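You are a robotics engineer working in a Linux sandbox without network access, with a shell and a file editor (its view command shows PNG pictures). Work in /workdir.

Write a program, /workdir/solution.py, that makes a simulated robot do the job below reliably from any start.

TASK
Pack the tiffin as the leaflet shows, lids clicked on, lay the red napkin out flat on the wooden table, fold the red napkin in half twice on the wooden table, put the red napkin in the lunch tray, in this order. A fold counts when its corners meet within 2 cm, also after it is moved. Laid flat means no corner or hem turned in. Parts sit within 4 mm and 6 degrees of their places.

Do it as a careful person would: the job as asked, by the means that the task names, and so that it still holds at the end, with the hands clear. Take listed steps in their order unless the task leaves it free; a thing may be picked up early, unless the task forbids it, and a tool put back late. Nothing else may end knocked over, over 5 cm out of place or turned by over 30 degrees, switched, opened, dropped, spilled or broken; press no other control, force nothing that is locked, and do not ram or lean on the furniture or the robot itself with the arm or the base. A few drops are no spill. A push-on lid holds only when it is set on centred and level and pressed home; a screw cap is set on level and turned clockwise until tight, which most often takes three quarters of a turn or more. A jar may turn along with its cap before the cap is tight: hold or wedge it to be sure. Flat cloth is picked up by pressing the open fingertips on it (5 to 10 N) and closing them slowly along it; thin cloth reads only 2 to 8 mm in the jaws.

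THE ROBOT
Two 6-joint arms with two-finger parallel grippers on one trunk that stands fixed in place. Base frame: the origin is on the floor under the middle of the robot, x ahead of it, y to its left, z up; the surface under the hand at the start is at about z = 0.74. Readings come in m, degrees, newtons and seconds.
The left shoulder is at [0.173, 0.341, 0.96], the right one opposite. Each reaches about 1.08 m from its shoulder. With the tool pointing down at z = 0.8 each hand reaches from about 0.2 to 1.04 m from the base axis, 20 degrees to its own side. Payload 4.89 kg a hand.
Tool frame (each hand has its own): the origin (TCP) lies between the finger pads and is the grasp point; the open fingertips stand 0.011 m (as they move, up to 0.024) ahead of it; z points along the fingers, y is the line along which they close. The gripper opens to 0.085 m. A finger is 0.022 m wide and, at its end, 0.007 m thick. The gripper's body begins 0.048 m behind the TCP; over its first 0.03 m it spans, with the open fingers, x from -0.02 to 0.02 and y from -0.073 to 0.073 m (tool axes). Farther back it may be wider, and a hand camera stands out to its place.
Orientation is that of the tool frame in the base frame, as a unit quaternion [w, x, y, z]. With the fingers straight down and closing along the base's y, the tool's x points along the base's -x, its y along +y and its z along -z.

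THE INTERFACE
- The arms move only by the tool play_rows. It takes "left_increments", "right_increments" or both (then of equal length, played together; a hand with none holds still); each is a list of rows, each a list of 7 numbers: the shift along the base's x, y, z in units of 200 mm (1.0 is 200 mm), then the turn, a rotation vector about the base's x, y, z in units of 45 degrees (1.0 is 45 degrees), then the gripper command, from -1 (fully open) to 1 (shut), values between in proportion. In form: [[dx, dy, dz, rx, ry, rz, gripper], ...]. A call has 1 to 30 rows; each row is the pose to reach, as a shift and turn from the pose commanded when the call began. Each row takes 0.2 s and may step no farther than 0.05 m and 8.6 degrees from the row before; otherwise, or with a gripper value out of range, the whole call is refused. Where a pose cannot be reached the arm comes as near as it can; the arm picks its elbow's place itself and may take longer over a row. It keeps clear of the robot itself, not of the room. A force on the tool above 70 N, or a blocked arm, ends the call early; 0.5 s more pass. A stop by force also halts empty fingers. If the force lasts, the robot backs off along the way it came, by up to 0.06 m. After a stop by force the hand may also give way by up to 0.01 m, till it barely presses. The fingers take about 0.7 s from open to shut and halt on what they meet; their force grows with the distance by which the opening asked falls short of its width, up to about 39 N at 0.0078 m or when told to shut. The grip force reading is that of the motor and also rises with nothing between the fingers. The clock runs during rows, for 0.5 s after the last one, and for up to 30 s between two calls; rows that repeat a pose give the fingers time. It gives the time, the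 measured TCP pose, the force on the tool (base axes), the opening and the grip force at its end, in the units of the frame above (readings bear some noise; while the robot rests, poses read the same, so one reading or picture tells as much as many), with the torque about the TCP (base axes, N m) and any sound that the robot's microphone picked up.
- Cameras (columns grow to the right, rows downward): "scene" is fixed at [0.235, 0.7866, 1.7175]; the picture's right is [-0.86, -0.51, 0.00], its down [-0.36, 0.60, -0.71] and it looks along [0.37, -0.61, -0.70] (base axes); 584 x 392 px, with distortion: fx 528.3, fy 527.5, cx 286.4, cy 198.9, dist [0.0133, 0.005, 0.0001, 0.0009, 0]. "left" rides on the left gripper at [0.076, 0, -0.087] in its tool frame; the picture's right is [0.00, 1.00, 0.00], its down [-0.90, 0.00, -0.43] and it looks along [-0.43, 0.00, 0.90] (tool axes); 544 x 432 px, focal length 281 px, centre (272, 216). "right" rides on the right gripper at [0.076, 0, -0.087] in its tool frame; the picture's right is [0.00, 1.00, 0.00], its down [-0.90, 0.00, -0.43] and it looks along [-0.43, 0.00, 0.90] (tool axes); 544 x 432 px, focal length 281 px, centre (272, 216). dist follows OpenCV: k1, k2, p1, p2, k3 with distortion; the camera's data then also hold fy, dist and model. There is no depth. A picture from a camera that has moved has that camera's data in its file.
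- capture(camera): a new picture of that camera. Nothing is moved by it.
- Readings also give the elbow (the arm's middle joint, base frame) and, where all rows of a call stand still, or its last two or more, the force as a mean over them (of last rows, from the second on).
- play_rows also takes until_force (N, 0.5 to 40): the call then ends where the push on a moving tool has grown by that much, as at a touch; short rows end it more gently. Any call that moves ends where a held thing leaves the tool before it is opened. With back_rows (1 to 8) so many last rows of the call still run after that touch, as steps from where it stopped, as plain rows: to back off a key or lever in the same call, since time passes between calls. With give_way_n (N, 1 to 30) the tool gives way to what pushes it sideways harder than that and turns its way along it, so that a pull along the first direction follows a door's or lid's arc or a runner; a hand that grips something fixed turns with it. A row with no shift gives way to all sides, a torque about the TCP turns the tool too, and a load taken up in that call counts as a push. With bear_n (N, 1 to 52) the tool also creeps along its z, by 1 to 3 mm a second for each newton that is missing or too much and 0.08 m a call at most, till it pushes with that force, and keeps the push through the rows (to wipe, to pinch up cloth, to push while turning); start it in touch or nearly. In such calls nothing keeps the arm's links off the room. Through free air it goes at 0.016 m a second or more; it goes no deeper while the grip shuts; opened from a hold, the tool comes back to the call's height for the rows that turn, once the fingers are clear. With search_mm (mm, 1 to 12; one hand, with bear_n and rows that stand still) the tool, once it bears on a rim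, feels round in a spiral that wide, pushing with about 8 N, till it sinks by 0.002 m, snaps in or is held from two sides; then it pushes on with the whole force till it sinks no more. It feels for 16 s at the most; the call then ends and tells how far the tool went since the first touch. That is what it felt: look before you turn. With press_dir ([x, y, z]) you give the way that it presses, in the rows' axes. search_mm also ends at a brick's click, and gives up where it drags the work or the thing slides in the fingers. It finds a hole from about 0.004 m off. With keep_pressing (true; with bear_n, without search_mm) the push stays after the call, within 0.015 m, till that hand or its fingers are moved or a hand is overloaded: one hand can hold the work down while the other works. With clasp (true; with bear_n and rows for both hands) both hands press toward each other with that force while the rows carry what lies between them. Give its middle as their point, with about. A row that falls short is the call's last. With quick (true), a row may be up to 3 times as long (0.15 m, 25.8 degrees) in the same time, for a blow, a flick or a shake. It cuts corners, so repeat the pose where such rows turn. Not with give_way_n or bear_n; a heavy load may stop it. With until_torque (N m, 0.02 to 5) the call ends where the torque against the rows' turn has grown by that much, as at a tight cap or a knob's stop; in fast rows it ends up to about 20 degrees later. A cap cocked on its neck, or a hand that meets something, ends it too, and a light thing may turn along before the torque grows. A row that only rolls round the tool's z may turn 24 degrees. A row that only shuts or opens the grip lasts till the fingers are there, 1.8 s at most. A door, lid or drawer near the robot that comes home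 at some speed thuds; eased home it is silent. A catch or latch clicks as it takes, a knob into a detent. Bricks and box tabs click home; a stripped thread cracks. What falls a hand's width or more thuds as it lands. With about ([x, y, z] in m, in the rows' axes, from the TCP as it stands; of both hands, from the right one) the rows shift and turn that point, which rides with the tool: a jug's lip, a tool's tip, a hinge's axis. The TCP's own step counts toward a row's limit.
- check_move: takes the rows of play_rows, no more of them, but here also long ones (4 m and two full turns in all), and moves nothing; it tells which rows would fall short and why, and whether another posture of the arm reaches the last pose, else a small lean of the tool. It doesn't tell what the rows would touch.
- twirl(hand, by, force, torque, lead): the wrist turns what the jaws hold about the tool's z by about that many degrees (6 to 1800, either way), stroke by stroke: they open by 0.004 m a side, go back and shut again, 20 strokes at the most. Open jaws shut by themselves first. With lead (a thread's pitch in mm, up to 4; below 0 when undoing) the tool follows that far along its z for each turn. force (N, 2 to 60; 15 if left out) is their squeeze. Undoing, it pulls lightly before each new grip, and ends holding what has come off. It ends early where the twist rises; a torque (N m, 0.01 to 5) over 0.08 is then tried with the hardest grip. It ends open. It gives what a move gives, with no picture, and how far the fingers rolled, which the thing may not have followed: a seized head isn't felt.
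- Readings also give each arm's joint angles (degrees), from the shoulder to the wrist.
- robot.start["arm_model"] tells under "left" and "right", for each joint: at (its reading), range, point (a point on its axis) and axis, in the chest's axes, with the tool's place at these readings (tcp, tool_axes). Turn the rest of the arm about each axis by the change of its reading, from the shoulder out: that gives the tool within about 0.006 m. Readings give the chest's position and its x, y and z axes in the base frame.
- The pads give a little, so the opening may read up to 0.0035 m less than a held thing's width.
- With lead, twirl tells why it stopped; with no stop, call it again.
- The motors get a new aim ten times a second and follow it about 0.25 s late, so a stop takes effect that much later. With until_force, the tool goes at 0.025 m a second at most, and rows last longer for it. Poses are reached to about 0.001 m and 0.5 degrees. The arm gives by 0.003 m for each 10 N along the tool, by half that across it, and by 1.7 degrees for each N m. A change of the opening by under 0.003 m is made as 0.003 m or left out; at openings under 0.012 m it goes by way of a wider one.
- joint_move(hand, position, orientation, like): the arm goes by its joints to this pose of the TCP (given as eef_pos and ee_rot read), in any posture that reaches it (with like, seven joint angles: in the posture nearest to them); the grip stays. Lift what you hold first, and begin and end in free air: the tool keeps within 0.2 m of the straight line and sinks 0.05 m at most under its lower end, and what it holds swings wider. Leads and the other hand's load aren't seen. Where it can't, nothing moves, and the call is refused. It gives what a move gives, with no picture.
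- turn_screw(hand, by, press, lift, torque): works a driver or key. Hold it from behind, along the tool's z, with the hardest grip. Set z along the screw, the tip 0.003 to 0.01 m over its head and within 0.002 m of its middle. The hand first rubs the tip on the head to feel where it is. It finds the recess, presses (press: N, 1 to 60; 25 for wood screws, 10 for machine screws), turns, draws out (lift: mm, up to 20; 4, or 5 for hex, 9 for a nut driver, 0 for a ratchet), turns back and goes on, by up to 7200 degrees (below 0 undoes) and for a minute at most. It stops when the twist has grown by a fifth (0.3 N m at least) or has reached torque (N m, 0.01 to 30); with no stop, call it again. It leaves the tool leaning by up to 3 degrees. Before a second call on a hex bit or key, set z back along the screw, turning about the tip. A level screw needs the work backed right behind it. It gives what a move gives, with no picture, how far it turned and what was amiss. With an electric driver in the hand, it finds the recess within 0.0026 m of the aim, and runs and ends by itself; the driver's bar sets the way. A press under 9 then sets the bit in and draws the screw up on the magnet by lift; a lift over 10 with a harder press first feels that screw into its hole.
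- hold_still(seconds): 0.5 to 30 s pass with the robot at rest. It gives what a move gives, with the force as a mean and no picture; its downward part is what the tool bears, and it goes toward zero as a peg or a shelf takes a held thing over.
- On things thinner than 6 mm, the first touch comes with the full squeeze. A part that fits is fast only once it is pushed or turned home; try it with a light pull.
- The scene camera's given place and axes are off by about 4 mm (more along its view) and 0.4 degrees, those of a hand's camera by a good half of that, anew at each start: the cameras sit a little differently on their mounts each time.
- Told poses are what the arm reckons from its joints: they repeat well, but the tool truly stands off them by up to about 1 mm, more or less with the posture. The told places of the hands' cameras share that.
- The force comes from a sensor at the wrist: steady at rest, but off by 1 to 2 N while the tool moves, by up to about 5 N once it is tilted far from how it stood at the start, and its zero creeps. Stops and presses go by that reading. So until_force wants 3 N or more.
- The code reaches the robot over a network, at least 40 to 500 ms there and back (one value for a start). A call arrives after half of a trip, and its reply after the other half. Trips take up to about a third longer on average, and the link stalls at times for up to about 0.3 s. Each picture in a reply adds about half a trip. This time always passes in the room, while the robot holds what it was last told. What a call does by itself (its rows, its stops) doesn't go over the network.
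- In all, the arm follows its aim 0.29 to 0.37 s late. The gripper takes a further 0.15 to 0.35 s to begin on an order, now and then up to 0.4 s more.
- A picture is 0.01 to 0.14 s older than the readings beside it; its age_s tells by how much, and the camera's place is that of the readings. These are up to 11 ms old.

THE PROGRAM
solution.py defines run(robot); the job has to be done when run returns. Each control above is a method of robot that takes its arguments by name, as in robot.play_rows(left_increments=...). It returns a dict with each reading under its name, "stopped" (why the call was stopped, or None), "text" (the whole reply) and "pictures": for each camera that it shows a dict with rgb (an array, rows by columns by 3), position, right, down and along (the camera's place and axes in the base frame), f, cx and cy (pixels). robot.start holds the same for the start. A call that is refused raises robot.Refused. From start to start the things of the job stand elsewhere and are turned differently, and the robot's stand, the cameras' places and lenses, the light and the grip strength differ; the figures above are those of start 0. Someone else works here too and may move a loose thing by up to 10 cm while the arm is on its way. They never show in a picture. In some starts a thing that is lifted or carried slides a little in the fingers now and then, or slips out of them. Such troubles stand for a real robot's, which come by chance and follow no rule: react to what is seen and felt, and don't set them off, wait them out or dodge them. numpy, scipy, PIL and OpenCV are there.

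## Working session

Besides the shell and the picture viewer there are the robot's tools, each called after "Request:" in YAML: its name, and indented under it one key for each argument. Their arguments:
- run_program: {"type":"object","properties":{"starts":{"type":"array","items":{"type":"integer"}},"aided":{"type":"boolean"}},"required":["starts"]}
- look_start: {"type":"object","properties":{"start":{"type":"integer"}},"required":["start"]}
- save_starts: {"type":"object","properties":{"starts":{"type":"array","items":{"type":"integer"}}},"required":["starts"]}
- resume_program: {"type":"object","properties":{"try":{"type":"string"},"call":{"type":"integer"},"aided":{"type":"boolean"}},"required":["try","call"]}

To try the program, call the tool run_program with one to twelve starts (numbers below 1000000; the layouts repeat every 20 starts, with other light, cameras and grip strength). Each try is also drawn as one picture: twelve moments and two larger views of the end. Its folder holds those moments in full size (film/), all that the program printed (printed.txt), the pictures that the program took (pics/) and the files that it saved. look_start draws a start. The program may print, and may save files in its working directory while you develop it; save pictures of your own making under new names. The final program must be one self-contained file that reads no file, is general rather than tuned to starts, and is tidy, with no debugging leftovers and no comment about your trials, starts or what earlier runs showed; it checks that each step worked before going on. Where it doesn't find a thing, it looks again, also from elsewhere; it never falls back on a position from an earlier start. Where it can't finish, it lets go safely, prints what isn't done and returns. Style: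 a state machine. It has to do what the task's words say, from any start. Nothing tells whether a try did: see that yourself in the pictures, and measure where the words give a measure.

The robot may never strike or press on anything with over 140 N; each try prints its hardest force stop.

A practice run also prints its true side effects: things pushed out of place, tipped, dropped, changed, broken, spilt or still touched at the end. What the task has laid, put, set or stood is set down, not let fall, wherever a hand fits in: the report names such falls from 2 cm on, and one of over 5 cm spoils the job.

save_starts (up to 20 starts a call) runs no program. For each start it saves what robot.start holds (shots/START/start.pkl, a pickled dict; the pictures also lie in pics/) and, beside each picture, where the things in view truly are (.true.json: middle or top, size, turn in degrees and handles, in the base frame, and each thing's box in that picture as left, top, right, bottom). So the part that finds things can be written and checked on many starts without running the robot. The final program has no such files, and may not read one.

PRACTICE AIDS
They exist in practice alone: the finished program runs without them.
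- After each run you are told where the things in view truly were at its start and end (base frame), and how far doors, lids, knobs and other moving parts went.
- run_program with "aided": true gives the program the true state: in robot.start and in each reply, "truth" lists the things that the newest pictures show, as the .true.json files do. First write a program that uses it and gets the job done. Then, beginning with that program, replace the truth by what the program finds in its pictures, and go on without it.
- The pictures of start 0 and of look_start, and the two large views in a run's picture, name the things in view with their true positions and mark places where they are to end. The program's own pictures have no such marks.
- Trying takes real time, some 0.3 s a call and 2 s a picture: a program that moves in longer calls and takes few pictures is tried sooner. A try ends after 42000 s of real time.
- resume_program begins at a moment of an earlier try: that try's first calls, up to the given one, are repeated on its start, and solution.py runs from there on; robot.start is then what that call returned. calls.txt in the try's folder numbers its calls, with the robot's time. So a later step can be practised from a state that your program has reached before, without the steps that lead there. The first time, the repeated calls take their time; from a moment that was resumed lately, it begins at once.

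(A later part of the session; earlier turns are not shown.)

View /workdir/v/a.png

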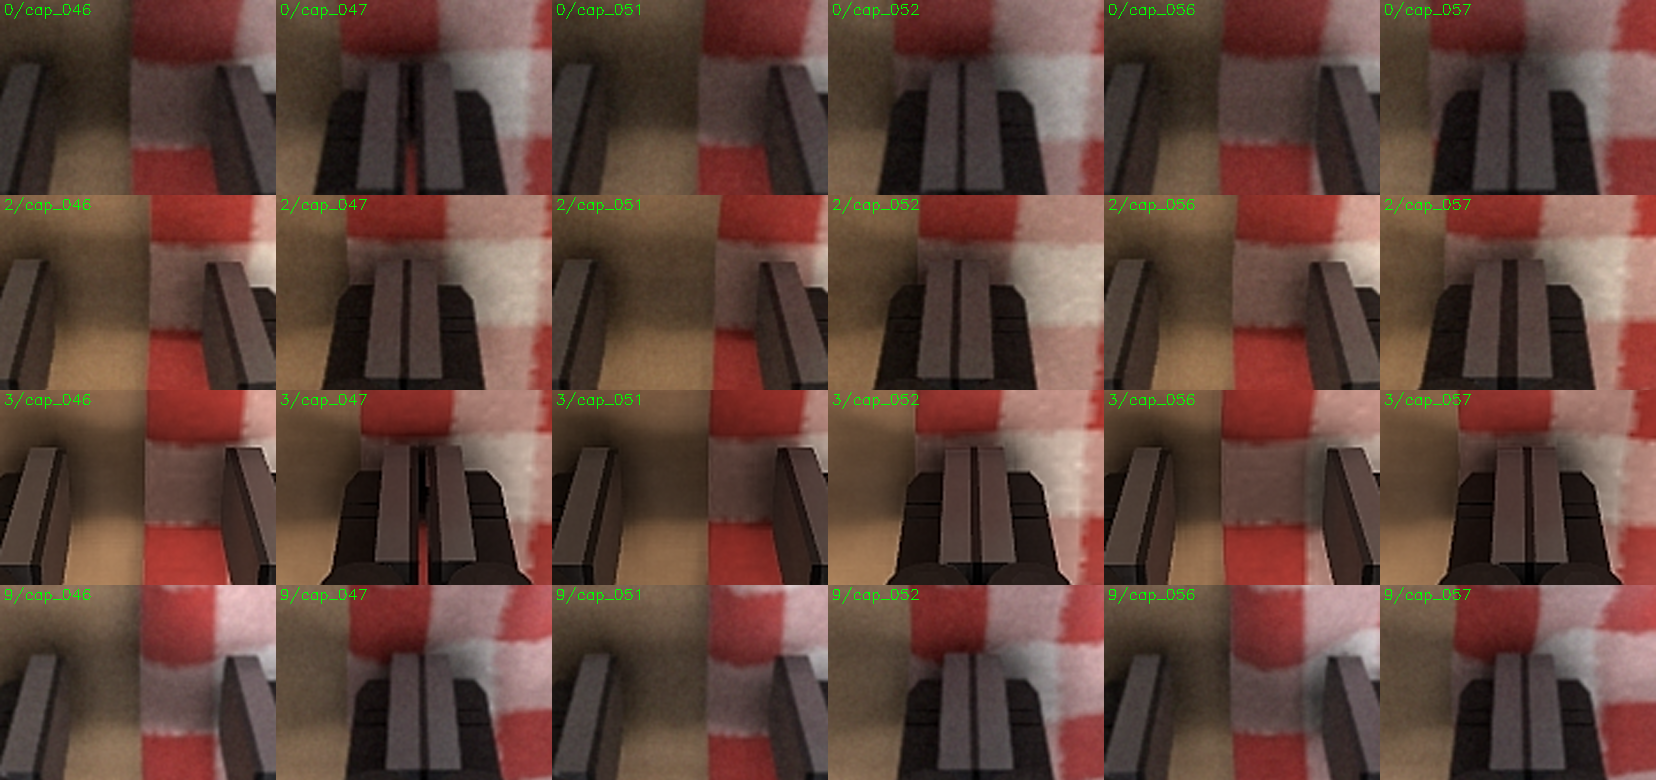

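```bash
cd /workdir && ls && wc -l src/* dev/* && cat src/a_head.py src/d_rig.py
```

```text
__pycache__
dev
pics
runs
shots
solution.py
src
start0
v
    74 src/a_head.py
   120 src/b_view.py
   235 src/c_rims.py
   103 src/d_rig.py
   383 src/e_tiffin.py
   146 src/f_sheet.py
    94 src/g_cloth.py
   225 src/h_napkin.py
    74 src/z_run.py
    11 dev/_r.py
   110 dev/base.py
     5 dev/build.sh
    12 dev/crop.py
     9 dev/crops.py
    17 dev/data.py
    26 dev/e1.py
    20 dev/e2.py
    32 dev/e3.py
    28 dev/e4.py
    13 dev/e5.py
     3 dev/f.sh
   164 dev/h_carryover.py
    53 dev/hook.py
     1 dev/keys.txt
    36 dev/kin.py
    98 dev/lab.py
     2 dev/last.sh
    14 dev/mont.py
     1 dev/mounts.pkl
    12 dev/off.py
     3 dev/pics.sh
    16 dev/pk.py
    25 dev/res.py
     3 dev/s.sh
  1051 dev/sol.py
    15 dev/t.py
    11 dev/t1.py
    27 dev/t2.py
    31 dev/t3.py
    13 dev/t4.py
    10 dev/t5.py
    19 dev/t6.py
    18 dev/x.py
  3363 total
"""Packs the tiffin, lays the napkin out flat, folds it twice and puts it in the tray.

Lengths are in metres and in the base frame, angles in degrees, forces in newtons.
"""
import collections
import enum
import itertools
from dataclasses import dataclass
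from typing import Callable

import cv2
import numpy as np
from scipy import ndimage
from scipy.optimize import least_squares
from scipy.spatial.transform import Rotation

LEFT, RIGHT = 'left', 'right'
TABLE = 0.740
BOARD = TABLE + 0.008
OPEN = 0.085
UP = np.array([0.0, 0.0, 1.0])
ARM_BASES = {LEFT: np.array([0.06, 0.42]), RIGHT: np.array([0.06, -0.42])}


class Trouble(Exception):
    """A step did not work out."""


# ---------------------------------------------------------------- geometry

def at(point, z):
    return np.array([point[0], point[1], z], float)


def length(vector):
    return float(np.linalg.norm(vector))


def unit(vector):
    return np.asarray(vector, float) / max(length(vector), 1e-9)


def heading(vector):
    return float(np.degrees(np.arctan2(vector[1], vector[0])))


def toward(angle):
    return np.array([np.cos(np.radians(angle)), np.sin(np.radians(angle)), 0.0])


def turn(axis, angle):
    return Rotation.from_rotvec(unit(axis) * angle, degrees=True)


def swing(start, end):
    """The shortest turn that takes one unit vector to another."""
    return turn(np.cross(start, end), np.degrees(np.arccos(np.clip(start @ end, -1, 1))))


def down(yaw=0.0):
    """Fingers straight down; at yaw 0 they close along y and the camera is on the robot's side."""
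    return turn(UP, yaw) * turn([0, 1, 0], 180)


def tip_length(gap):
    """How far the fingertips stand ahead of the TCP at this opening."""
    return float(np.interp(gap, [0, 0.02, 0.04, 0.06, 0.073, OPEN], [0.024, 0.024, 0.0228, 0.0193, 0.0158, 0.011]))


def stretch(hand, point):
    """How far a point lies beyond the easy reach of a hand that points straight down."""
    return max(0.0, length(point[:2] - ARM_BASES[hand]) - 0.84)


# ---------------------------------------------------------------- moving the arms

@dataclass
class Pose:
    pos: np.ndarray
    rot: Rotation
    gap: float

    def shifted(self, shift):
        return Pose(self.pos + shift, self.rot, self.gap)

    def at_height(self, z):
        return Pose(at(self.pos, z), self.rot, self.gap)

    def opened(self, gap):
        return Pose(self.pos, self.rot, gap)


class Rig:
    """Moves the hands to absolute poses, and keeps the latest readings and sounds."""

    def __init__(self, robot):
        self.robot, self.readings = robot, robot.start
        self.cameras = {LEFT: Camera(), RIGHT: Camera()}
        self.aims = {hand: Pose(self.pos(hand), self.rot(hand), min(self.gap(hand), OPEN)) for hand in self.cameras}
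        self.sounds = ''

    def pos(self, hand):
        return np.array(self.readings[hand + '_eef_pos'], float)

    def rot(self, hand):
        return Rotation.from_quat(np.roll(self.readings[hand + '_ee_rot'], -1))

    def gap(self, hand):
        return float(self.readings[hand + '_finger_gap'])

    def force(self, hand):
        return np.array(self.readings[hand + '_contact_force'], float)

    def here(self, hand):
        return Pose(self.pos(hand), self.rot(hand), self.aims[hand].gap)

    def look(self, hand):
        reply = self.robot.capture(camera=hand)
        keep(self, hand, reply)  #DBG
        return self.cameras[hand].view(reply['pictures'][hand], self.pos(hand), self.rot(hand), self.gap(hand))

    def _row(self, hand, goal, share):
        aim = self.aims[hand]
        shift, twist = (goal.pos - aim.pos) / 0.2, (goal.rot * aim.rot.inv()).as_rotvec(degrees=True) / 45
        grip = 1 - 2 * (aim.gap + share * (goal.gap - aim.gap)) / OPEN
        return [float(value) for value in (*shift * share, *twist * share, np.clip(grip, -1, 1))]

    def play(self, goals, step=0.045, rows=1, hold=0, **options):
        """Moves the hands together on straight lines. Gives the reason if the robot stopped early."""
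        while True:
            count = rows
            for hand, goal in goals.items():
                angle = np.degrees((goal.rot * self.aims[hand].rot.inv()).magnitude())
                count = max(count, int(np.ceil(max(length(goal.pos - self.aims[hand].pos) / step, angle / 8.4))))
            now = min(count, 30 - hold)
            shares = [row / count for row in range(1, now + 1)] + [now / count] * hold
            self.readings = self.robot.play_rows(**options, **{
                hand + '_increments': [self._row(hand, goal, share) for share in shares] for hand, goal in goals.items()})
            self.sounds += str(self.readings.get('heard', ''))
            for hand, goal in goals.items():
                on_goal = length(self.pos(hand) - goal.pos) < 0.0015 and (self.rot(hand) * goal.rot.inv()).magnitude() < 0.015
                as_told = on_goal and not self.readings['stopped'] and 'bear_n' not in options
                self.aims[hand] = goal if as_told else self.here(hand).opened(goal.gap)
            played(self, goals, options)  #DBG
            if self.readings['stopped'] or now == count:
                return self.readings['stopped']

    def move(self, goals, step=0.045, within=0.004):
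        """Moves through free air and makes sure that the hands arrive."""
        for _ in range(3):
            stopped = self.play(goals, step)
            if stopped and 'left the tool' not in stopped:
                raise Trouble('a hand met something on its way')
            if not stopped and all(length(self.pos(hand) - goal.pos) < within for hand, goal in goals.items()):
                return
        raise Trouble('a hand cannot get to where it should')

    def travel(self, goals, clear, step=0.045, within=0.004):
        """Goes up to a clear height, across, and down again."""
        low = {hand: self.aims[hand].at_height(clear) for hand in goals if self.pos(hand)[2] < clear - 0.01}
        if low:
            self.move(low, min(step, 0.03), within=max(within, 0.03))
        if any(goal.pos[2] < clear - 0.01 for goal in goals.values()):
            self.move({hand: goal.at_height(max(goal.pos[2], clear)) for hand, goal in goals.items()}, step, 0.05)
        self.move(goals, step, within)

    def feel(self, goals, force=4.0, step=0.004):
        """Moves slowly until the goal or a touch. Says whether it touched."""
        return bool(self.play(goals, step, until_force=force))

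    def grip(self, hands, gap, rows=1, **options):
        self.play({hand: self.aims[hand].opened(gap) for hand in hands}, rows=rows, hold=1, **options)

    def press(self, hands, force, rows=5, **options):
        self.play({hand: self.aims[hand] for hand in hands}, rows=rows, bear_n=force, press_dir=[0, 0, -1], **options)
```

```bash
cd /workdir && cat src/f_sheet.py src/g_cloth.py
```

```text
# ---------------------------------------------------------------- finding the napkin, the tray and the table's edge

SIDE = 0.35
CLOTH_TOP = TABLE + 0.003
TRAY_RIM = TABLE + 0.018
PLAN_STEP = 0.0012
AHEAD, LEFTWARD = toward(0), toward(90)


@dataclass
class Sheet:
    """The napkin as it is seen from above."""
    grid: np.ndarray
    colours: np.ndarray     # at the points of that grid
    outline: np.ndarray
    corners: np.ndarray     # of the four straight sides that fit the outline: far left, far right, near right, near left

    @property
    def centre(self):
        return self.corners.mean(0)

    @property
    def share(self):
        """Its area as a share of the whole napkin's."""
        return cv2.contourArea(np.float32(self.outline[:, :2])) / SIDE ** 2

    @property
    def sides(self):
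        """The lengths of its far, right, near and left side."""
        return np.linalg.norm(np.roll(self.corners, -1, 0) - self.corners, axis=-1)

    @property
    def skew(self):
        """By how much the diagonal from the far left is longer than the other."""
        return length(self.corners[0] - self.corners[2]) - length(self.corners[1] - self.corners[3])

    @property
    def dents(self):
        """By how much the outline falls short of each corner."""
        return np.array([max(0.0, -depth_inside(self.outline, corner)) for corner in self.corners])

    def tip(self, way):
        """The point of the outline that lies farthest one way."""
        return self.outline[np.argmax(self.outline @ way)]

    def pointing(self, tip):
        """The heading in which a tip of the outline points."""
        distances = np.linalg.norm(self.outline - tip, axis=-1)
        return heading(tip - self.outline[(distances > 0.01) & (distances < 0.045)].mean(0))


def mosaic(views, grid):
    """The colours at a grid's points, each from the view that looks down on it most steeply."""
    colours = np.array([view.colours(grid, raw=True) for view in views])
    slants = np.array([np.linalg.norm(grid - view.origin, axis=-1) / (view.origin[2] - TABLE) for view in views])
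    best = np.where(np.isnan(colours[..., 0]), np.inf, slants).argmin(0)
    return np.take_along_axis(colours, best[None, ..., None], 0)[0]


def red_checks(colours):
    r, g, b = np.moveaxis(colours, -1, 0)
    return ndimage.binary_opening((r - g > 0.33 * r) & (np.abs(g - b) < 0.4 * (r - g)) & (r > 50), np.ones((3, 3)))


def largest_patch(mask):
    labels, count = ndimage.label(mask)
    return labels == np.bincount(labels[mask]).argmax() if count else mask


def cloth_mask(colours):
    """Where a plan shows the napkin: its red checks, grown out to the border with the table."""
    r, g, b = np.moveaxis(colours, -1, 0)
    red = red_checks(colours)
    red &= largest_patch(ndimage.distance_transform_edt(~red) * PLAN_STEP < 0.025)
    if red.sum() * PLAN_STEP ** 2 < 0.002:
        return None
    away = ndimage.distance_transform_edt(~red) * PLAN_STEP
    core = ndimage.distance_transform_edt(away < 0.02) * PLAN_STEP > 0.022
    kinds = np.select([core, (away > 0.04) | np.isnan(r)], [cv2.GC_FGD, cv2.GC_BGD], cv2.GC_PR_BGD).astype(np.uint8)
    tints = np.nan_to_num(np.stack([50 + 3 * (g - b), 100 + 0.4 * (r - g), 0.2 * g], -1)).clip(0, 255).astype(np.uint8)
    cv2.grabCut(tints, kinds, None, None, None, 4, cv2.GC_INIT_WITH_MASK)
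    return largest_patch(ndimage.binary_opening(np.isin(kinds, (cv2.GC_FGD, cv2.GC_PR_FGD)), np.ones((3, 3))))


def fit_corners(outline):
    """The corners of four straight sides that fit an outline, clockwise from the far left."""
    corners = cv2.boxPoints(cv2.minAreaRect(np.float32(outline))).astype(float)
    corners = corners[np.argsort([(90 - heading(corner - corners.mean(0))) % 360 for corner in corners])]
    for reach in (0.05, 0.012):
        normals, offsets = [], []
        for start, end in zip(corners, np.roll(corners, -1, 0)):
            way = unit(end - start)
            along, across = (outline - (start + end) / 2) @ way, (outline - start) @ [-way[1], way[0]]
            near = outline[(np.abs(along) < 0.42 * length(end - start)) & (np.abs(across) < reach)]
            line = cv2.fitLine(np.float32(np.vstack([near, start, end]) * 1000), cv2.DIST_L1, 0, 0.01, 0.001).ravel()
            normals.append([-line[1], line[0]])
            offsets.append(normals[-1] @ line[2:] / 1000)
        corners = np.array([np.linalg.lstsq([normals[side - 1], normals[side]], [offsets[side - 1], offsets[side]],
                                            rcond=None)[0] for side in range(4)], float)
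    return corners


def find_sheet(views, around):
    """The napkin, if the views show it within 0.3 m of a point; else None."""
    grid = plan_grid(at(around, CLOTH_TOP), 0.3, PLAN_STEP)
    colours = mosaic(views, grid)
    mask = cloth_mask(colours)
    if mask is None:
        return None
    columns, rows = cv2.findContours(mask.astype(np.uint8), cv2.RETR_EXTERNAL, cv2.CHAIN_APPROX_NONE)[0][0][:, 0].T
    outline = grid[rows, columns]
    return Sheet(grid, colours, outline, np.array([at(corner, CLOTH_TOP) for corner in fit_corners(outline[:, :2])]))


def still_there(sheet, view, point):
    """Whether a close picture shows the napkin round a point as it was seen before."""
    slack, half = round(0.009 / PLAN_STEP), round(0.06 / PLAN_STEP)
    row, column = np.clip(np.round((point - sheet.grid[0, 0])[:2] / PLAN_STEP).astype(int),
                          half + slack, len(sheet.grid) - half - slack)
    now = orange(view.colours(sheet.grid[row - half:row + half, column - half:column + half], raw=True))
    half += slack
    before = orange(sheet.colours[row - half:row + half, column - half:column + half])
    likeness = cv2.matchTemplate(np.nan_to_num(before), np.nan_to_num(now), cv2.TM_CCOEFF_NORMED,
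                                 mask=np.float32(np.isfinite(now)))
    print('  likeness', round(float(np.nan_to_num(likeness).max()), 2), (np.array(np.unravel_index(np.nan_to_num(likeness).argmax(), likeness.shape)) - slack) * 1.2)  #DBG
    return np.nan_to_num(likeness).max() > 0.3


def find_tray(view):
    """The corners of as much of the tray as a view shows; None if it shows none."""
    grid = plan_grid(at(view.tcp, TRAY_RIM), 0.45, 0.002)
    r, g, b = np.moveaxis(view.colours(grid), -1, 0)
    corners = patch_corners(grid, (g > 1.35 * r) & (b > 1.35 * r) & (b < 1.5 * g) & (g > 30))
    return None if corners is None else np.array([at(corner, TRAY_RIM) for corner in corners])


def find_wood(view, point, way, reach, half_width):
    """Where bare wood begins on a line through a point; None if the view shows no such border within reach."""
    line = point + np.arange(-reach, reach, 0.001)[:, None] * way
    grid = line[:, None] + np.linspace(-half_width, half_width, 80)[:, None] * np.cross(UP, way)
    r, g, b = np.moveaxis(view.colours(grid, raw=True), -1, 0)
    warmth = (g - b) / (g + 10)
    rise = ndimage.gaussian_filter1d(np.percentile(np.nan_to_num(warmth[6:] - warmth[:-6]), 35, axis=1), 2)
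    return line[3 + rise.argmax()] if rise.max() > 0.045 else None


# ---------------------------------------------------------------- handling cloth

CLEAR = 0.91    # the TCP's height for moves across the table
AJAR = 0.014    # an opening at which the fingers press on cloth without catching it


def tips_at(point, yaw, gap, lean=0.0, roll=0.0, height=0.0):
    """The pose with the fingertips round a point, at a height over the table.

    The wrist leans to the camera's side, and rolls toward the finger on the tool's +y side.
    """
    rot = turn(toward(yaw), -roll) * turn(toward(yaw - 90), lean) * down(yaw)
    lowest = TABLE + 0.001 + 0.011 * np.sin(np.radians(abs(lean)))
    return Pose(at(point, lowest + height) - rot.apply([0, 0, tip_length(gap)]), rot, gap)


def shifted(poses, shift):
    return {hand: pose.shifted(shift) for hand, pose in poses.items()}


class ClothHands:
    """Presses, drags, pinches and releases cloth with one hand or both."""

    def __init__(self, rig):
        self.rig = rig

    def hover(self, poses, sheet):
        """Goes to just above the poses and makes sure that the napkin still lies as it was seen."""
        self.rig.travel(shifted(poses, 0.03 * UP), CLEAR)
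        hand = min(poses)
        if not still_there(sheet, self.rig.look(hand), poses[hand].pos):
            raise Trouble('the napkin is no longer where it was')

    def bear_on(self, poses, force):
        """Lowers the fingertips until they are felt to bear on the cloth."""
        rig = self.rig
        rig.move(shifted(poses, 0.006 * UP), step=0.01)
        idle = {hand: rig.force(hand)[2] for hand in poses}
        for _ in range(4):
            heights = {hand: rig.pos(hand)[2] for hand in poses}
            rig.press(poses, force, rows=6)
            if all(rig.force(hand)[2] > 0.65 * force + 0.35 * idle[hand] or rig.pos(hand)[2] > heights[hand] - 0.0003 for hand in poses):
                return
        raise Trouble('the fingertips find nothing to bear on')

    def rub(self, goals, force, **pace):
        """Moves the hands or their fingers while they keep bearing on the cloth."""
        for _ in range(4):
            if not self.rig.play(goals, bear_n=force, press_dir=[0, 0, -1], **pace):
                return
        raise Trouble('the fingertips cannot move along the table')

    def slide(self, shifts, force, angle=0.0):
        """Slides and turns the cloth under the fingertips."""
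        aims = self.rig.aims
        self.rub({hand: Pose(aims[hand].pos + at(shift, 0), turn(UP, angle) * aims[hand].rot, aims[hand].gap)
                  for hand, shift in shifts.items()}, force, step=0.008, rows=1 + int(abs(angle) / 4))

    def gather(self, inward, force, gap, rows):
        """Opens or closes the fingers along the cloth. Each hand follows on its inward way, so that one finger stays put."""
        aims = self.rig.aims
        self.rub({hand: aims[hand].shifted(way * (aims[hand].gap - max(gap, 0.005)) / 2).opened(gap)
                  for hand, way in inward.items()}, force, rows=rows, hold=2)

    def pinch(self, inward, force):
        """Gathers a pleat, and waits until the fingers have shut on it."""
        self.gather(inward, force, AJAR, 11)
        self.gather(inward, force, 0.0, 1)
        for _ in range(4):
            gaps = {hand: self.rig.gap(hand) for hand in inward}
            self.rig.grip(inward, 0.0, rows=3)
            if all(self.rig.gap(hand) > gap - 0.0005 for hand, gap in gaps.items()):
                return

    def unpinch(self, inward, force, gap):
        """Opens the fingers along the cloth, which draws the pinched pleat flat."""
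        self.gather(inward, force, AJAR, 1)
        self.gather(inward, force, gap, 7)
        self.withdraw(inward)

    def carry(self, poses, step=0.015):
        """Moves the hands that hold the cloth, and makes sure that they still do."""
        self.rig.move(poses, step, within=0.012)
        if not all(0.0008 < self.rig.gap(hand) < AJAR for hand in poses):
            raise Trouble('the napkin is not in the fingers')

    def withdraw(self, hands, away=0.06 * UP):
        self.rig.move({hand: self.rig.aims[hand].shifted(away) for hand in hands}, step=0.015, within=0.03)

    def release(self, hands, gap, away=0.06 * UP):
        self.rig.grip(hands, gap)
        self.withdraw(hands, away)
```

```bash
cd /workdir && cat src/h_napkin.py src/z_run.py dev/hook.py dev/x.py dev/build.sh
```

```text
# ---------------------------------------------------------------- laying out, folding and moving the napkin

OUTWARD = {LEFT: 1, RIGHT: -1}
TRAY_LOOKOUTS = [(0.58, -0.38), (0.72, -0.42), (0.45, -0.55), (0.45, -0.2), (0.7, -0.15), (0.62, -0.7)]
NAPKIN_LOOKOUTS = [(0.0, 0.0), (0.0, -0.2), (0.0, 0.2), (0.12, 0.0), (-0.15, 0.0)]


class Napkin:
    """Works on the napkin in the free lane between the tray and the tiffin's board."""

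    def __init__(self, rig, tiffin):
        self.rig, self.tiffin, self.hands = rig, tiffin, ClothHands(rig)
        self.tray = None    # its corners
        self.edge = None    # x of the table's near edge
        self.lane = None    # y of the lane's middle
        self.sheet = None   # the napkin as it was last seen

    # -- looking

    def spot(self, ahead, left=0.0):
        """A point of the table, from where the lane's middle meets the near edge."""
        return np.array([self.edge + ahead, self.lane + left, CLOTH_TOP])

    def lookout(self, hand, point, lean=0.0):
        """A pose high over a point, or as near to it as the arm reaches."""
        reach = point[:2] - ARM_BASES[hand]
        wrist = at(ARM_BASES[hand] + unit(reach) * min(length(reach), 0.79), 1.25)
        rot = turn(LEFTWARD, -lean) * down()
        return Pose(wrist + rot.apply(0.24 * UP), rot, OPEN)

    def look_over(self, hand, point, lean=0.0):
        self.rig.travel({hand: self.lookout(hand, np.asarray(point), lean)}, CLEAR, within=0.1)
        return self.rig.look(hand)

    def locate_tray(self):
        last = [] if self.tray is None else [self.tray.mean(0)]
        for point in last + TRAY_LOOKOUTS:
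            for _ in range(3):
                corners = find_tray(self.look_over(RIGHT, point))
                if corners is None or depth_inside(corners, corners.mean(0)) < 0.03:
                    break
                seen_from, point = point, corners.mean(0)
                if length(point[:2] - seen_from[:2]) < 0.025 and depth_inside(corners, point) > 0.1:
                    self.tray = corners
                    return
        raise Trouble('the lunch tray is not to be seen')

    def survey(self):
        """Finds the tray, the lane and the table's edge."""
        self.locate_tray()
        self.lane = (self.tray[:, 1].max() + self.tiffin.board[:, 1].min()) / 2 - 0.012
        for back in (0.08, 0.16, 0.0):
            view = self.look_over(LEFT, [self.tray[:, 0].mean() - back, self.lane], -10)
            edge = find_wood(view, np.array([0.5, self.lane, TABLE]), AHEAD, 0.4, 0.16)
            if edge is not None:
                self.edge = edge[0]
                print('  tray', self.tray * 1000, 'lane', self.lane, 'edge', self.edge)  #DBG
                return
        raise Trouble('the edge of the table is not to be seen')

    def look(self):
        """Sees how the napkin lies, with the right hand out of the way."""
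        for shift in NAPKIN_LOOKOUTS:
            point = self.spot(0.19 + shift[0], shift[1])
            self.rig.travel({LEFT: self.lookout(LEFT, point, -10), RIGHT: self.lookout(RIGHT, self.spot(0.1, -0.4 + shift[1]))},
                            CLEAR, within=0.1)
            self.sheet = find_sheet([self.rig.look(LEFT), self.look_over(LEFT, point, 10)], point)
            if self.sheet and np.abs(self.sheet.outline - point).max() < 0.29:
                seen(self)  #DBG
                return self.sheet
        raise Trouble('the napkin is not to be seen')

    # -- laying it out

    def far_corners(self):
        return {hand: self.sheet.tip(0.6 * AHEAD + side * LEFTWARD) for hand, side in OUTWARD.items()}

    def spread(self):
        """Drags the two far corners apart."""
        corners = self.far_corners()
        poses = {hand: tips_at(corners[hand] - 0.002 * AHEAD - 0.021 * side * LEFTWARD, 0, 0.0, 15, 14 * side)
                 for hand, side in OUTWARD.items()}
        self.hands.hover(poses, self.sheet)
        self.hands.bear_on(poses, 6)
        self.hands.slide({hand: self.spot(0.38, 0.17 * side) - corners[hand] for hand, side in OUTWARD.items()}, 6)
        self.hands.release(poses, AJAR)

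    def shake_out(self):
        """Lets the napkin hang by its far corners in front of the table, and draws it back on over the edge."""
        def holding(ahead, height, lean=12):
            return {hand: tips_at(self.spot(ahead, 0.131 * side), 0, 0.0, lean, height=height) for hand, side in OUTWARD.items()}

        poses, inward = {}, {}
        for hand, corner in self.far_corners().items():
            yaw = np.clip(self.sheet.pointing(corner) - 45 * OUTWARD[hand], -30, 30)
            inward[hand] = toward(yaw - 90 * OUTWARD[hand])
            poses[hand] = tips_at(corner + 0.025 * inward[hand] - 0.01 * toward(yaw), yaw, 0.034, 12)
        self.hands.hover(poses, self.sheet)
        self.hands.bear_on(poses, 6)
        peek(self, 'press', poses)  #DBG
        self.hands.pinch(inward, 6)
        peek(self, 'pinch', poses)  #DBG
        self.hands.carry(holding(0.34, 0.04))
        for way in ((0.1, 0.38), (-0.04, 0.38, 5), (-0.04, 0.08, 5), (0.22, 0.08), (0.35, 0.03)):
            self.hands.carry(holding(*way), 0.023)
        self.hands.bear_on(holding(0.365, 0.0), 5)
        peek(self, 'down', poses)  #DBG
        self.hands.unpinch({hand: -side * LEFTWARD for hand, side in OUTWARD.items()}, 5, 0.042)
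        peek(self, 'released', poses)  #DBG

    def square_up(self):
        """Draws the ends of the shorter diagonal apart."""
        far_left, far_right, near_right, near_left = self.sheet.corners
        ends = min({LEFT: far_left, RIGHT: near_right}, {LEFT: near_left, RIGHT: far_right}, key=lambda ends: length(ends[LEFT] - ends[RIGHT]))
        way = unit(ends[LEFT] - ends[RIGHT])
        poses = {hand: tips_at(ends[hand] - 0.035 * side * way + 0.01 * AHEAD, 0, AJAR, 10) for hand, side in OUTWARD.items()}
        self.hands.hover(poses, self.sheet)
        self.hands.bear_on(poses, 5)
        self.hands.slide({hand: side * way * (0.006 + 0.3 * abs(self.sheet.skew)) for hand, side in OUTWARD.items()}, 5)
        peek(self, 'pulled', [])  #DBG
        self.hands.release(poses, AJAR)

    # -- folding it

    def fold_once(self):
        """Lifts the napkin by its middle line, so that the halves hang together, and lays them down to the right."""
        far_left, far_right, near_right, near_left = self.sheet.corners
        near, far = (near_left + near_right) / 2, (far_left + far_right) / 2
        along, yaw = unit(far - near), heading(far - near)
        poses = {LEFT: tips_at(near + 0.018 * along, yaw, 0.042, 10), RIGHT: tips_at(far - 0.01 * along, yaw, 0.042, 15)}
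        span = length(far - near) - 0.028

        def holding(aside, height, roll):
            return {LEFT: tips_at(self.spot(0.035, aside), 0, 0.0, 10, -roll, height),
                    RIGHT: tips_at(self.spot(0.035 + span, aside), 0, 0.0, 18, -roll, height)}

        self.hands.hover(poses, self.sheet)
        self.hands.bear_on(poses, 10)
        self.hands.pinch(dict.fromkeys(poses, 0 * UP), 10)
        self.hands.carry(holding(0.0, 0.19, 20))
        peek(self, 'up1', [])  #DBG
        for way in ((0.155, 0.175, 35), (0.135, 0.155, 35), (0.06, 0.135, 35), (-0.07, 0.012, 35)):
            self.hands.carry(holding(*way))
        peek(self, 'down1', [])  #DBG
        self.hands.release(poses, AJAR, -0.04 * LEFTWARD + 0.015 * UP)
        self.rig.move({hand: pose.opened(AJAR) for hand, pose in holding(-0.11, 0.09, 10).items()}, within=0.03)

    def fold_twice(self):
        """Lifts the halved napkin by its middle line, and lays it down."""
        far_left, far_right, near_right, near_left = self.sheet.corners
        ends = {LEFT: (far_left + near_left) / 2, RIGHT: (far_right + near_right) / 2}
        across = unit(ends[LEFT] - ends[RIGHT])
        inset, lean = {LEFT: K['in2'], RIGHT: 0.018}, {LEFT: K['lean2'], RIGHT: 12}
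        poses = {hand: tips_at(ends[hand] - side * inset[hand] * across + K.get('off', 0) * AHEAD, heading(-side * across), K['gap2'] if hand == LEFT else 0.042, lean[hand]) for hand, side in OUTWARD.items()}
        half, left = length(ends[LEFT] - ends[RIGHT]) / 2, self.sheet.centre[1] - self.lane

        def holding(ahead, height, roll=0):
            return {hand: tips_at(self.spot(ahead, left + side * (half - inset[hand])), -90 * side, 0.0, lean[hand], side * roll, height) for hand, side in OUTWARD.items()}

        ruck = {RIGHT: tips_at(ends[LEFT] - K['ruck'] * across, heading(across) - 90, K['rgap'], 10)}
        self.hands.hover({**poses, **ruck}, self.sheet)
        hem = find_wood(self.rig.look(LEFT), ends[LEFT], across, 0.03, 0.03)
        self.hands.bear_on(ruck, K['rf'])
        self.hands.gather({RIGHT: -across}, K['rf'], K['rgap'] - K['draw'], 6)
        lower = find_wood(self.rig.look(LEFT), ends[LEFT], across, 0.03, 0.03)
        print(' PEEK hem', ((hem - ends[LEFT]) @ across * 1000).round(1), ((lower - hem) @ across * 1000).round(1), _corners(self), 'pic', _n[0])  #DBG
        poses[LEFT] = poses[LEFT].shifted(lower - ends[LEFT])
        inset[LEFT] += (ends[LEFT] - lower) @ across
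        self.rig.travel({RIGHT: poses[RIGHT].shifted(0.03 * UP)}, poses[RIGHT].pos[2] + 0.04, step=0.02)
        self.hands.bear_on(poses, K['f2'])
        peek(self, 'press2', [LEFT])  #DBG
        self.hands.pinch(dict.fromkeys(poses, 0 * UP), K['f2'])
        peek(self, 'pinch2', [LEFT])  #DBG
        self.hands.carry({hand: pose.shifted(0.035 * UP).opened(0.0) for hand, pose in poses.items()}, 0.008)
        peek(self, 'lift2', [LEFT])  #DBG
        self.hands.carry(holding(self.sheet.centre[0] - self.edge, 0.19))
        peek(self, 'up2', [])  #DBG
        for way in ((-0.03, 0.19, 10), (-0.03, 0.11, 15), (0.07, 0.08, 25), (0.2, K['h2'], 32)):
            self.hands.carry(holding(*way))
        peek(self, 'down2', [LEFT])  #DBG
        self.hands.release(poses, 0.02, 0.03 * AHEAD + 0.012 * UP)
        self.rig.move({hand: pose.opened(AJAR) for hand, pose in holding(0.25, 0.08).items()}, within=0.03)

    # -- putting it in the tray

    def tray_yaw(self):
        return (heading(self.tray[1] - self.tray[0]) + 45) % 90 - 45

    def turn_to_tray(self):
        """Slides the folded napkin round, so that its last crease faces the tray."""
        far_left, far_right = self.sheet.corners[:2]
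        angle = self.tray_yaw() - heading(far_left - far_right)
        poses = {RIGHT: tips_at(self.sheet.centre, 45, 0.08)}
        self.rig.travel({LEFT: self.lookout(LEFT, self.spot(0.1, 0.35))}, CLEAR, within=0.1)
        self.hands.hover(poses, self.sheet)
        self.hands.bear_on(poses, 6)
        self.hands.slide({RIGHT: self.tray.mean(0) + 0.29 * toward(self.tray_yaw() + 90) - self.sheet.centre}, 6)
        self.hands.slide({RIGHT: 0 * UP}, 6, angle)
        self.hands.release(poses, 0.08)

    def put_in_tray(self, tries=0):
        """Draws the folded napkin by its last crease over the tray's rim."""
        far_right, near_right = self.sheet.corners[1:3]
        spine, yaw = (far_right + near_right) / 2, heading(far_right - near_right)
        inward = toward(yaw + 90)
        poses = {RIGHT: tips_at(spine + (K['in3'] + (0, -0.003, 0.003)[tries]) * inward, yaw, 0.032, 0, K.get('roll3', 0))}
        self.rig.travel({LEFT: self.lookout(LEFT, self.spot(0.1, 0.35))}, CLEAR, within=0.1)
        self.hands.hover(poses, self.sheet)
        self.hands.bear_on(poses, K['f3'])
        peek(self, 'press3', [RIGHT])  #DBG
        self.hands.pinch({RIGHT: inward}, K['f3'])
        peek(self, 'pinch3', [RIGHT])  #DBG
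        start = spine + 0.016 * inward
        end = self.tray.mean(0) - 0.076 * toward(self.tray_yaw() + 90)

        def holding(share, height):
            return {RIGHT: tips_at(start + share * (end - start), self.tray_yaw(), 0.0, 0, -20, height)}

        for way in ((0.08, 0.03), (0.5, 0.035), (0.88, 0.03), (1, 0.018)):
            self.hands.carry(holding(*way), 0.01)
        self.hands.release(poses, 0.025, -0.015 * inward + 0.02 * UP)
        self.look_over(RIGHT, self.tray.mean(0))
        peek(self, 'end', [RIGHT])  #DBG


# ---------------------------------------------------------------- the state machine

class State(enum.Enum):
    SURVEY = 'find the parts'
    CALIBRATE = 'check the camera'
    STAND_TIN = 'stand the bottom tin level'
    PUT_PART = 'pack the tiffin'
    CLICK_LID = 'click the lids on'
    DONE = 'done'


class Job:
    """One method for each state; it does that step, checks it and names the next state."""
    PACKING_ORDER = (TUB, TUB_LID, RING, CUTLET_TIN, LID)

    def __init__(self, robot):
        self.rig = Rig(robot)
        self.tiffin = Tiffin(self.rig)
        self.failures = collections.Counter()

    def part(self):
        return self.PACKING_ORDER[len(self.tiffin.packed)]

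    def part_done(self):
        self.tiffin.packed.append(self.part())
        return State.DONE if LID in self.tiffin.packed else State.PUT_PART

    def survey(self):
        self.rig.move({RIGHT: Pose(np.array([0.5, -0.35, 1.05]), down(), OPEN)})
        self.tiffin.survey()
        return State.CALIBRATE

    def calibrate(self):
        self.tiffin.calibrate()
        return State.STAND_TIN

    def stand_tin(self):
        return State.PUT_PART if self.tiffin.stand_tin() else State.STAND_TIN

    def put_part(self):
        if not self.tiffin.put(self.part(), self.failures[self.part()]):
            return State.PUT_PART
        return State.CLICK_LID if self.part() in (TUB_LID, LID) else self.part_done()

    def click_lid(self):
        if self.tiffin.click(self.part()):
            return self.part_done()
        self.tiffin.place(self.part(), self.failures[self.part()])
        return State.PUT_PART

    def let_go(self):
        if self.tiffin.held:
            self.tiffin.set_down()
        self.rig.play({LEFT: self.rig.here(LEFT).shifted(0.05 * UP)}, step=0.01)


def run(robot):
    job, state, visits = Job(robot), State.SURVEY, collections.Counter()
    while state is not State.DONE:
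        step = state, len(job.tiffin.packed)
        visits[step] += 1
        if visits[step] > 12:
            return print('Not done:', state.value)
        print(' STATE', state.name, len(job.tiffin.packed), job.rig.readings['time_s'])  #DBG
        try:
            state = getattr(job, state.name.lower())()
        except (Trouble, robot.Refused) as trouble:
            print(f'{state.value}: {trouble}')
            job.let_go()
            job.failures[job.part()] += 1
            if state in (State.PUT_PART, State.CLICK_LID): state = State.STAND_TIN
    print('DONE', job.rig.readings['time_s'])




# ---- development hooks
import pickle, builtins
np.set_printoptions(precision=1, suppress=True, linewidth=200)
_log = open('log.txt', 'w'); _n = [0]; _truth = {}
def print(*a):
    builtins.print(*a, file=_log, flush=True)
    if str(a[0])[:1] != ' ': builtins.print(*a)
def _tr(r):
    t = r.get('truth') or []
    if isinstance(t, dict): t = t.get('things', t)
    _truth.update({x['name']: x for x in t})
def keep(rig, hand, reply):
    _n[0] += 1; _tr(reply); c = rig.cameras[hand]
    pickle.dump(dict(reply, mount=c.mount, wood_sum=c.wood_sum, state={k: v for k, v in rig.readings.items() if k not in ('pictures', 'arm_model')}), open(f'cap_{_n[0]:03d}.pkl', 'wb'))
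    print(f'  pic {_n[0]} {hand}')
def played(rig, goals, options):
    l = rig.readings; _tr(l)
    for h in goals:
        print(f"      t={l['time_s']} {h[0]} p={l[h+'_eef_pos']} e={(rig.pos(h)-goals[h].pos)*1000} F={l[h+'_contact_force']} g={l[h+'_finger_gap']}/{l[h+'_finger_force']}", {k: v for k, v in options.items() if k != 'press_dir'} or '', l.get('heard', ''), (l['stopped'] or '')[10:85], 'REACH' if 'out of reach' in l['text'] else '')
_N = {'bottom tin': ('bottom tiffin tin', .023), 'mayo tub': ('mini mayo tub', .014), 'tub lid': ('white tub lid', .0052), 'cooling ring': ('cooling ring', .0085), 'cutlet tin': ('cutlet tin', .025), 'tiffin lid': ('tiffin lid', -.009)}
def report(rig, tag, part, disc, share):
    n, h = _N[part.name]; t = _truth.get(n)
    print(f'  {tag} {part.name} {disc.centre*1000} tilt {disc.tilt:.1f} share {share:.2f}', f"ERR {(disc.centre-h*disc.axis-t['centre'])*1000} truetilt {t['tilt']}" if t else '')
K = {}
def _corners(n):
    t = _truth.get('red napkin')
    if not t or 'own_corners' not in t: return ''
    c = np.array(t['own_corners']); o = ((c - at(n.spot(0), TABLE)) * 1000).round().astype(int)
    d = np.linalg.norm(c[:, None] - c[None], axis=-1) * 1000
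    return ' '.join(f'{x},{y},{z}' for x, y, z in o) + f" top {round(t['top_z']*1000-740)} open {t['lies_open']}" + (f' SPREAD {d.max():.0f}' if d.max() < 100 else f' PAIRS {d[0,1]:.0f} {d[2,3]:.0f}' if d[0, 1] < 80 else f' DIAG {d[0,2]-d[1,3]:.0f}')
def seen(n):
    s = n.sheet; o = ((s.corners - n.spot(0)) * 1000).round().astype(int)
    print(' SEEN', ' '.join(f'{x},{y}' for x, y, z in o), f'share {s.share:.3f} skew {s.skew*1000:.0f} sides', (s.sides * 1000).round(), 'dents', (s.dents * 1000).round(), '| TRUE', _corners(n), 'pic', _n[0], 'call', _calls[0])
    im = np.nan_to_num(s.colours).clip(0, 255).astype(np.uint8)[:, :, ::-1].copy()
    px = lambda p: np.round((np.array(p) - s.grid[0, 0])[:, 1::-1] / PLAN_STEP).astype(np.int32)
    cv2.polylines(im, [px(s.outline)], True, (0, 160, 0)); cv2.polylines(im, [px(s.corners)], True, (255, 0, 0))
    for p in px(_truth.get('red napkin', {}).get('own_corners', np.zeros((0, 3)))): cv2.circle(im, tuple(map(int, p)), 2, (0, 0, 0), -1)
    cv2.imwrite(f'sheet_{_n[0]:03d}.png', im[::-1, ::-1])
def peek(n, tag, hands):
    if not K.get('peek'): return
    for h in hands: n.rig.look(h)
    if not hands: _tr(n.rig.robot.capture(camera='scene'))
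    print(' PEEK', tag, _corners(n), 'gaps', n.rig.gap(LEFT), n.rig.gap(RIGHT), 'pic', _n[0], 'call', _calls[0])
_calls = [0]
def counted(robot):
    for name in ('play_rows', 'capture'):
        def wrap(f):
            def g(**k): _calls[0] += 1; return f(**k)
            return g
        setattr(robot, name, wrap(getattr(robot, name)))
def which(robot): return {np.float64(0.235): 0, np.float64(-0.1028): 1, np.float64(0.0339): 2, np.float64(0.2115): 3, np.float64(0.0981): 4, np.float64(0.5448): 5, np.float64(0.0393): 6, np.float64(0.1422): 7, np.float64(-0.0284): 8, np.float64(0.2096): 9, np.float64(0.1327): 10, np.float64(0.093): 11, np.float64(0.3796): 12, np.float64(0.2513): 13, np.float64(-0.0524): 14, np.float64(0.1878): 15, np.float64(0.2148): 16, np.float64(0.4197): 17, np.float64(0.4542): 18, np.float64(0.367): 19}.get(round(robot.start['pictures']['scene']['position'][0], 4))
def run(robot):
    counted(robot); _tr(robot.start); K['peek'] = 1; i = which(robot)
    K.update(h2=0.012, off=-0.001, gap2=0.04, lean2=20, in2=0.013, f2=14, ruck=0.1, rgap=0.046, rf=5, draw=0.014)
    v = [dict(), dict(rgap=0.06, draw=0.018), dict(gap2=0.032, f2=18, draw=0.01), dict(ruck=0.135, rgap=0.06, gap2=0.036)][i % 4]
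    v.update([dict(in3=-0.001, f3=8), dict(in3=-0.001, f3=16), dict(in3=-0.004, f3=12)][i % 3])
    K.update(v); print(' K', v)
    job = Job(robot); job.survey(); job.calibrate()
    print(' MOUNT', job.rig.cameras[LEFT].mount.round(5).tolist())
    n = Napkin(job.rig, job.tiffin); n.survey()
    try:
        for step in (n.spread, n.shake_out, n.square_up, n.square_up, n.fold_once, n.fold_twice, n.turn_to_tray):
            n.look()
            if step == n.turn_to_tray and n.sheet.share > 0.29: return
            if step != n.square_up or abs(n.sheet.skew) > 0.005: step()
    except Trouble as e: return print(step.__name__, e)
    for tries in range(3):
        try: n.look(); return n.put_in_tray(tries)
        except Trouble as e: print(' put', e); n.hands.release([RIGHT], 0.03)
#!/bin/bash
# build.sh [run file]: development build;  build.sh final: clean build
cd /workdir
if [ "$1" = final ]; then cat src/*.py | grep -v '#DBG' > solution.py; else cat src/*.py dev/hook.py $1 > solution.py; fi
python3 -m py_compile solution.py && wc -l solution.py; date
```

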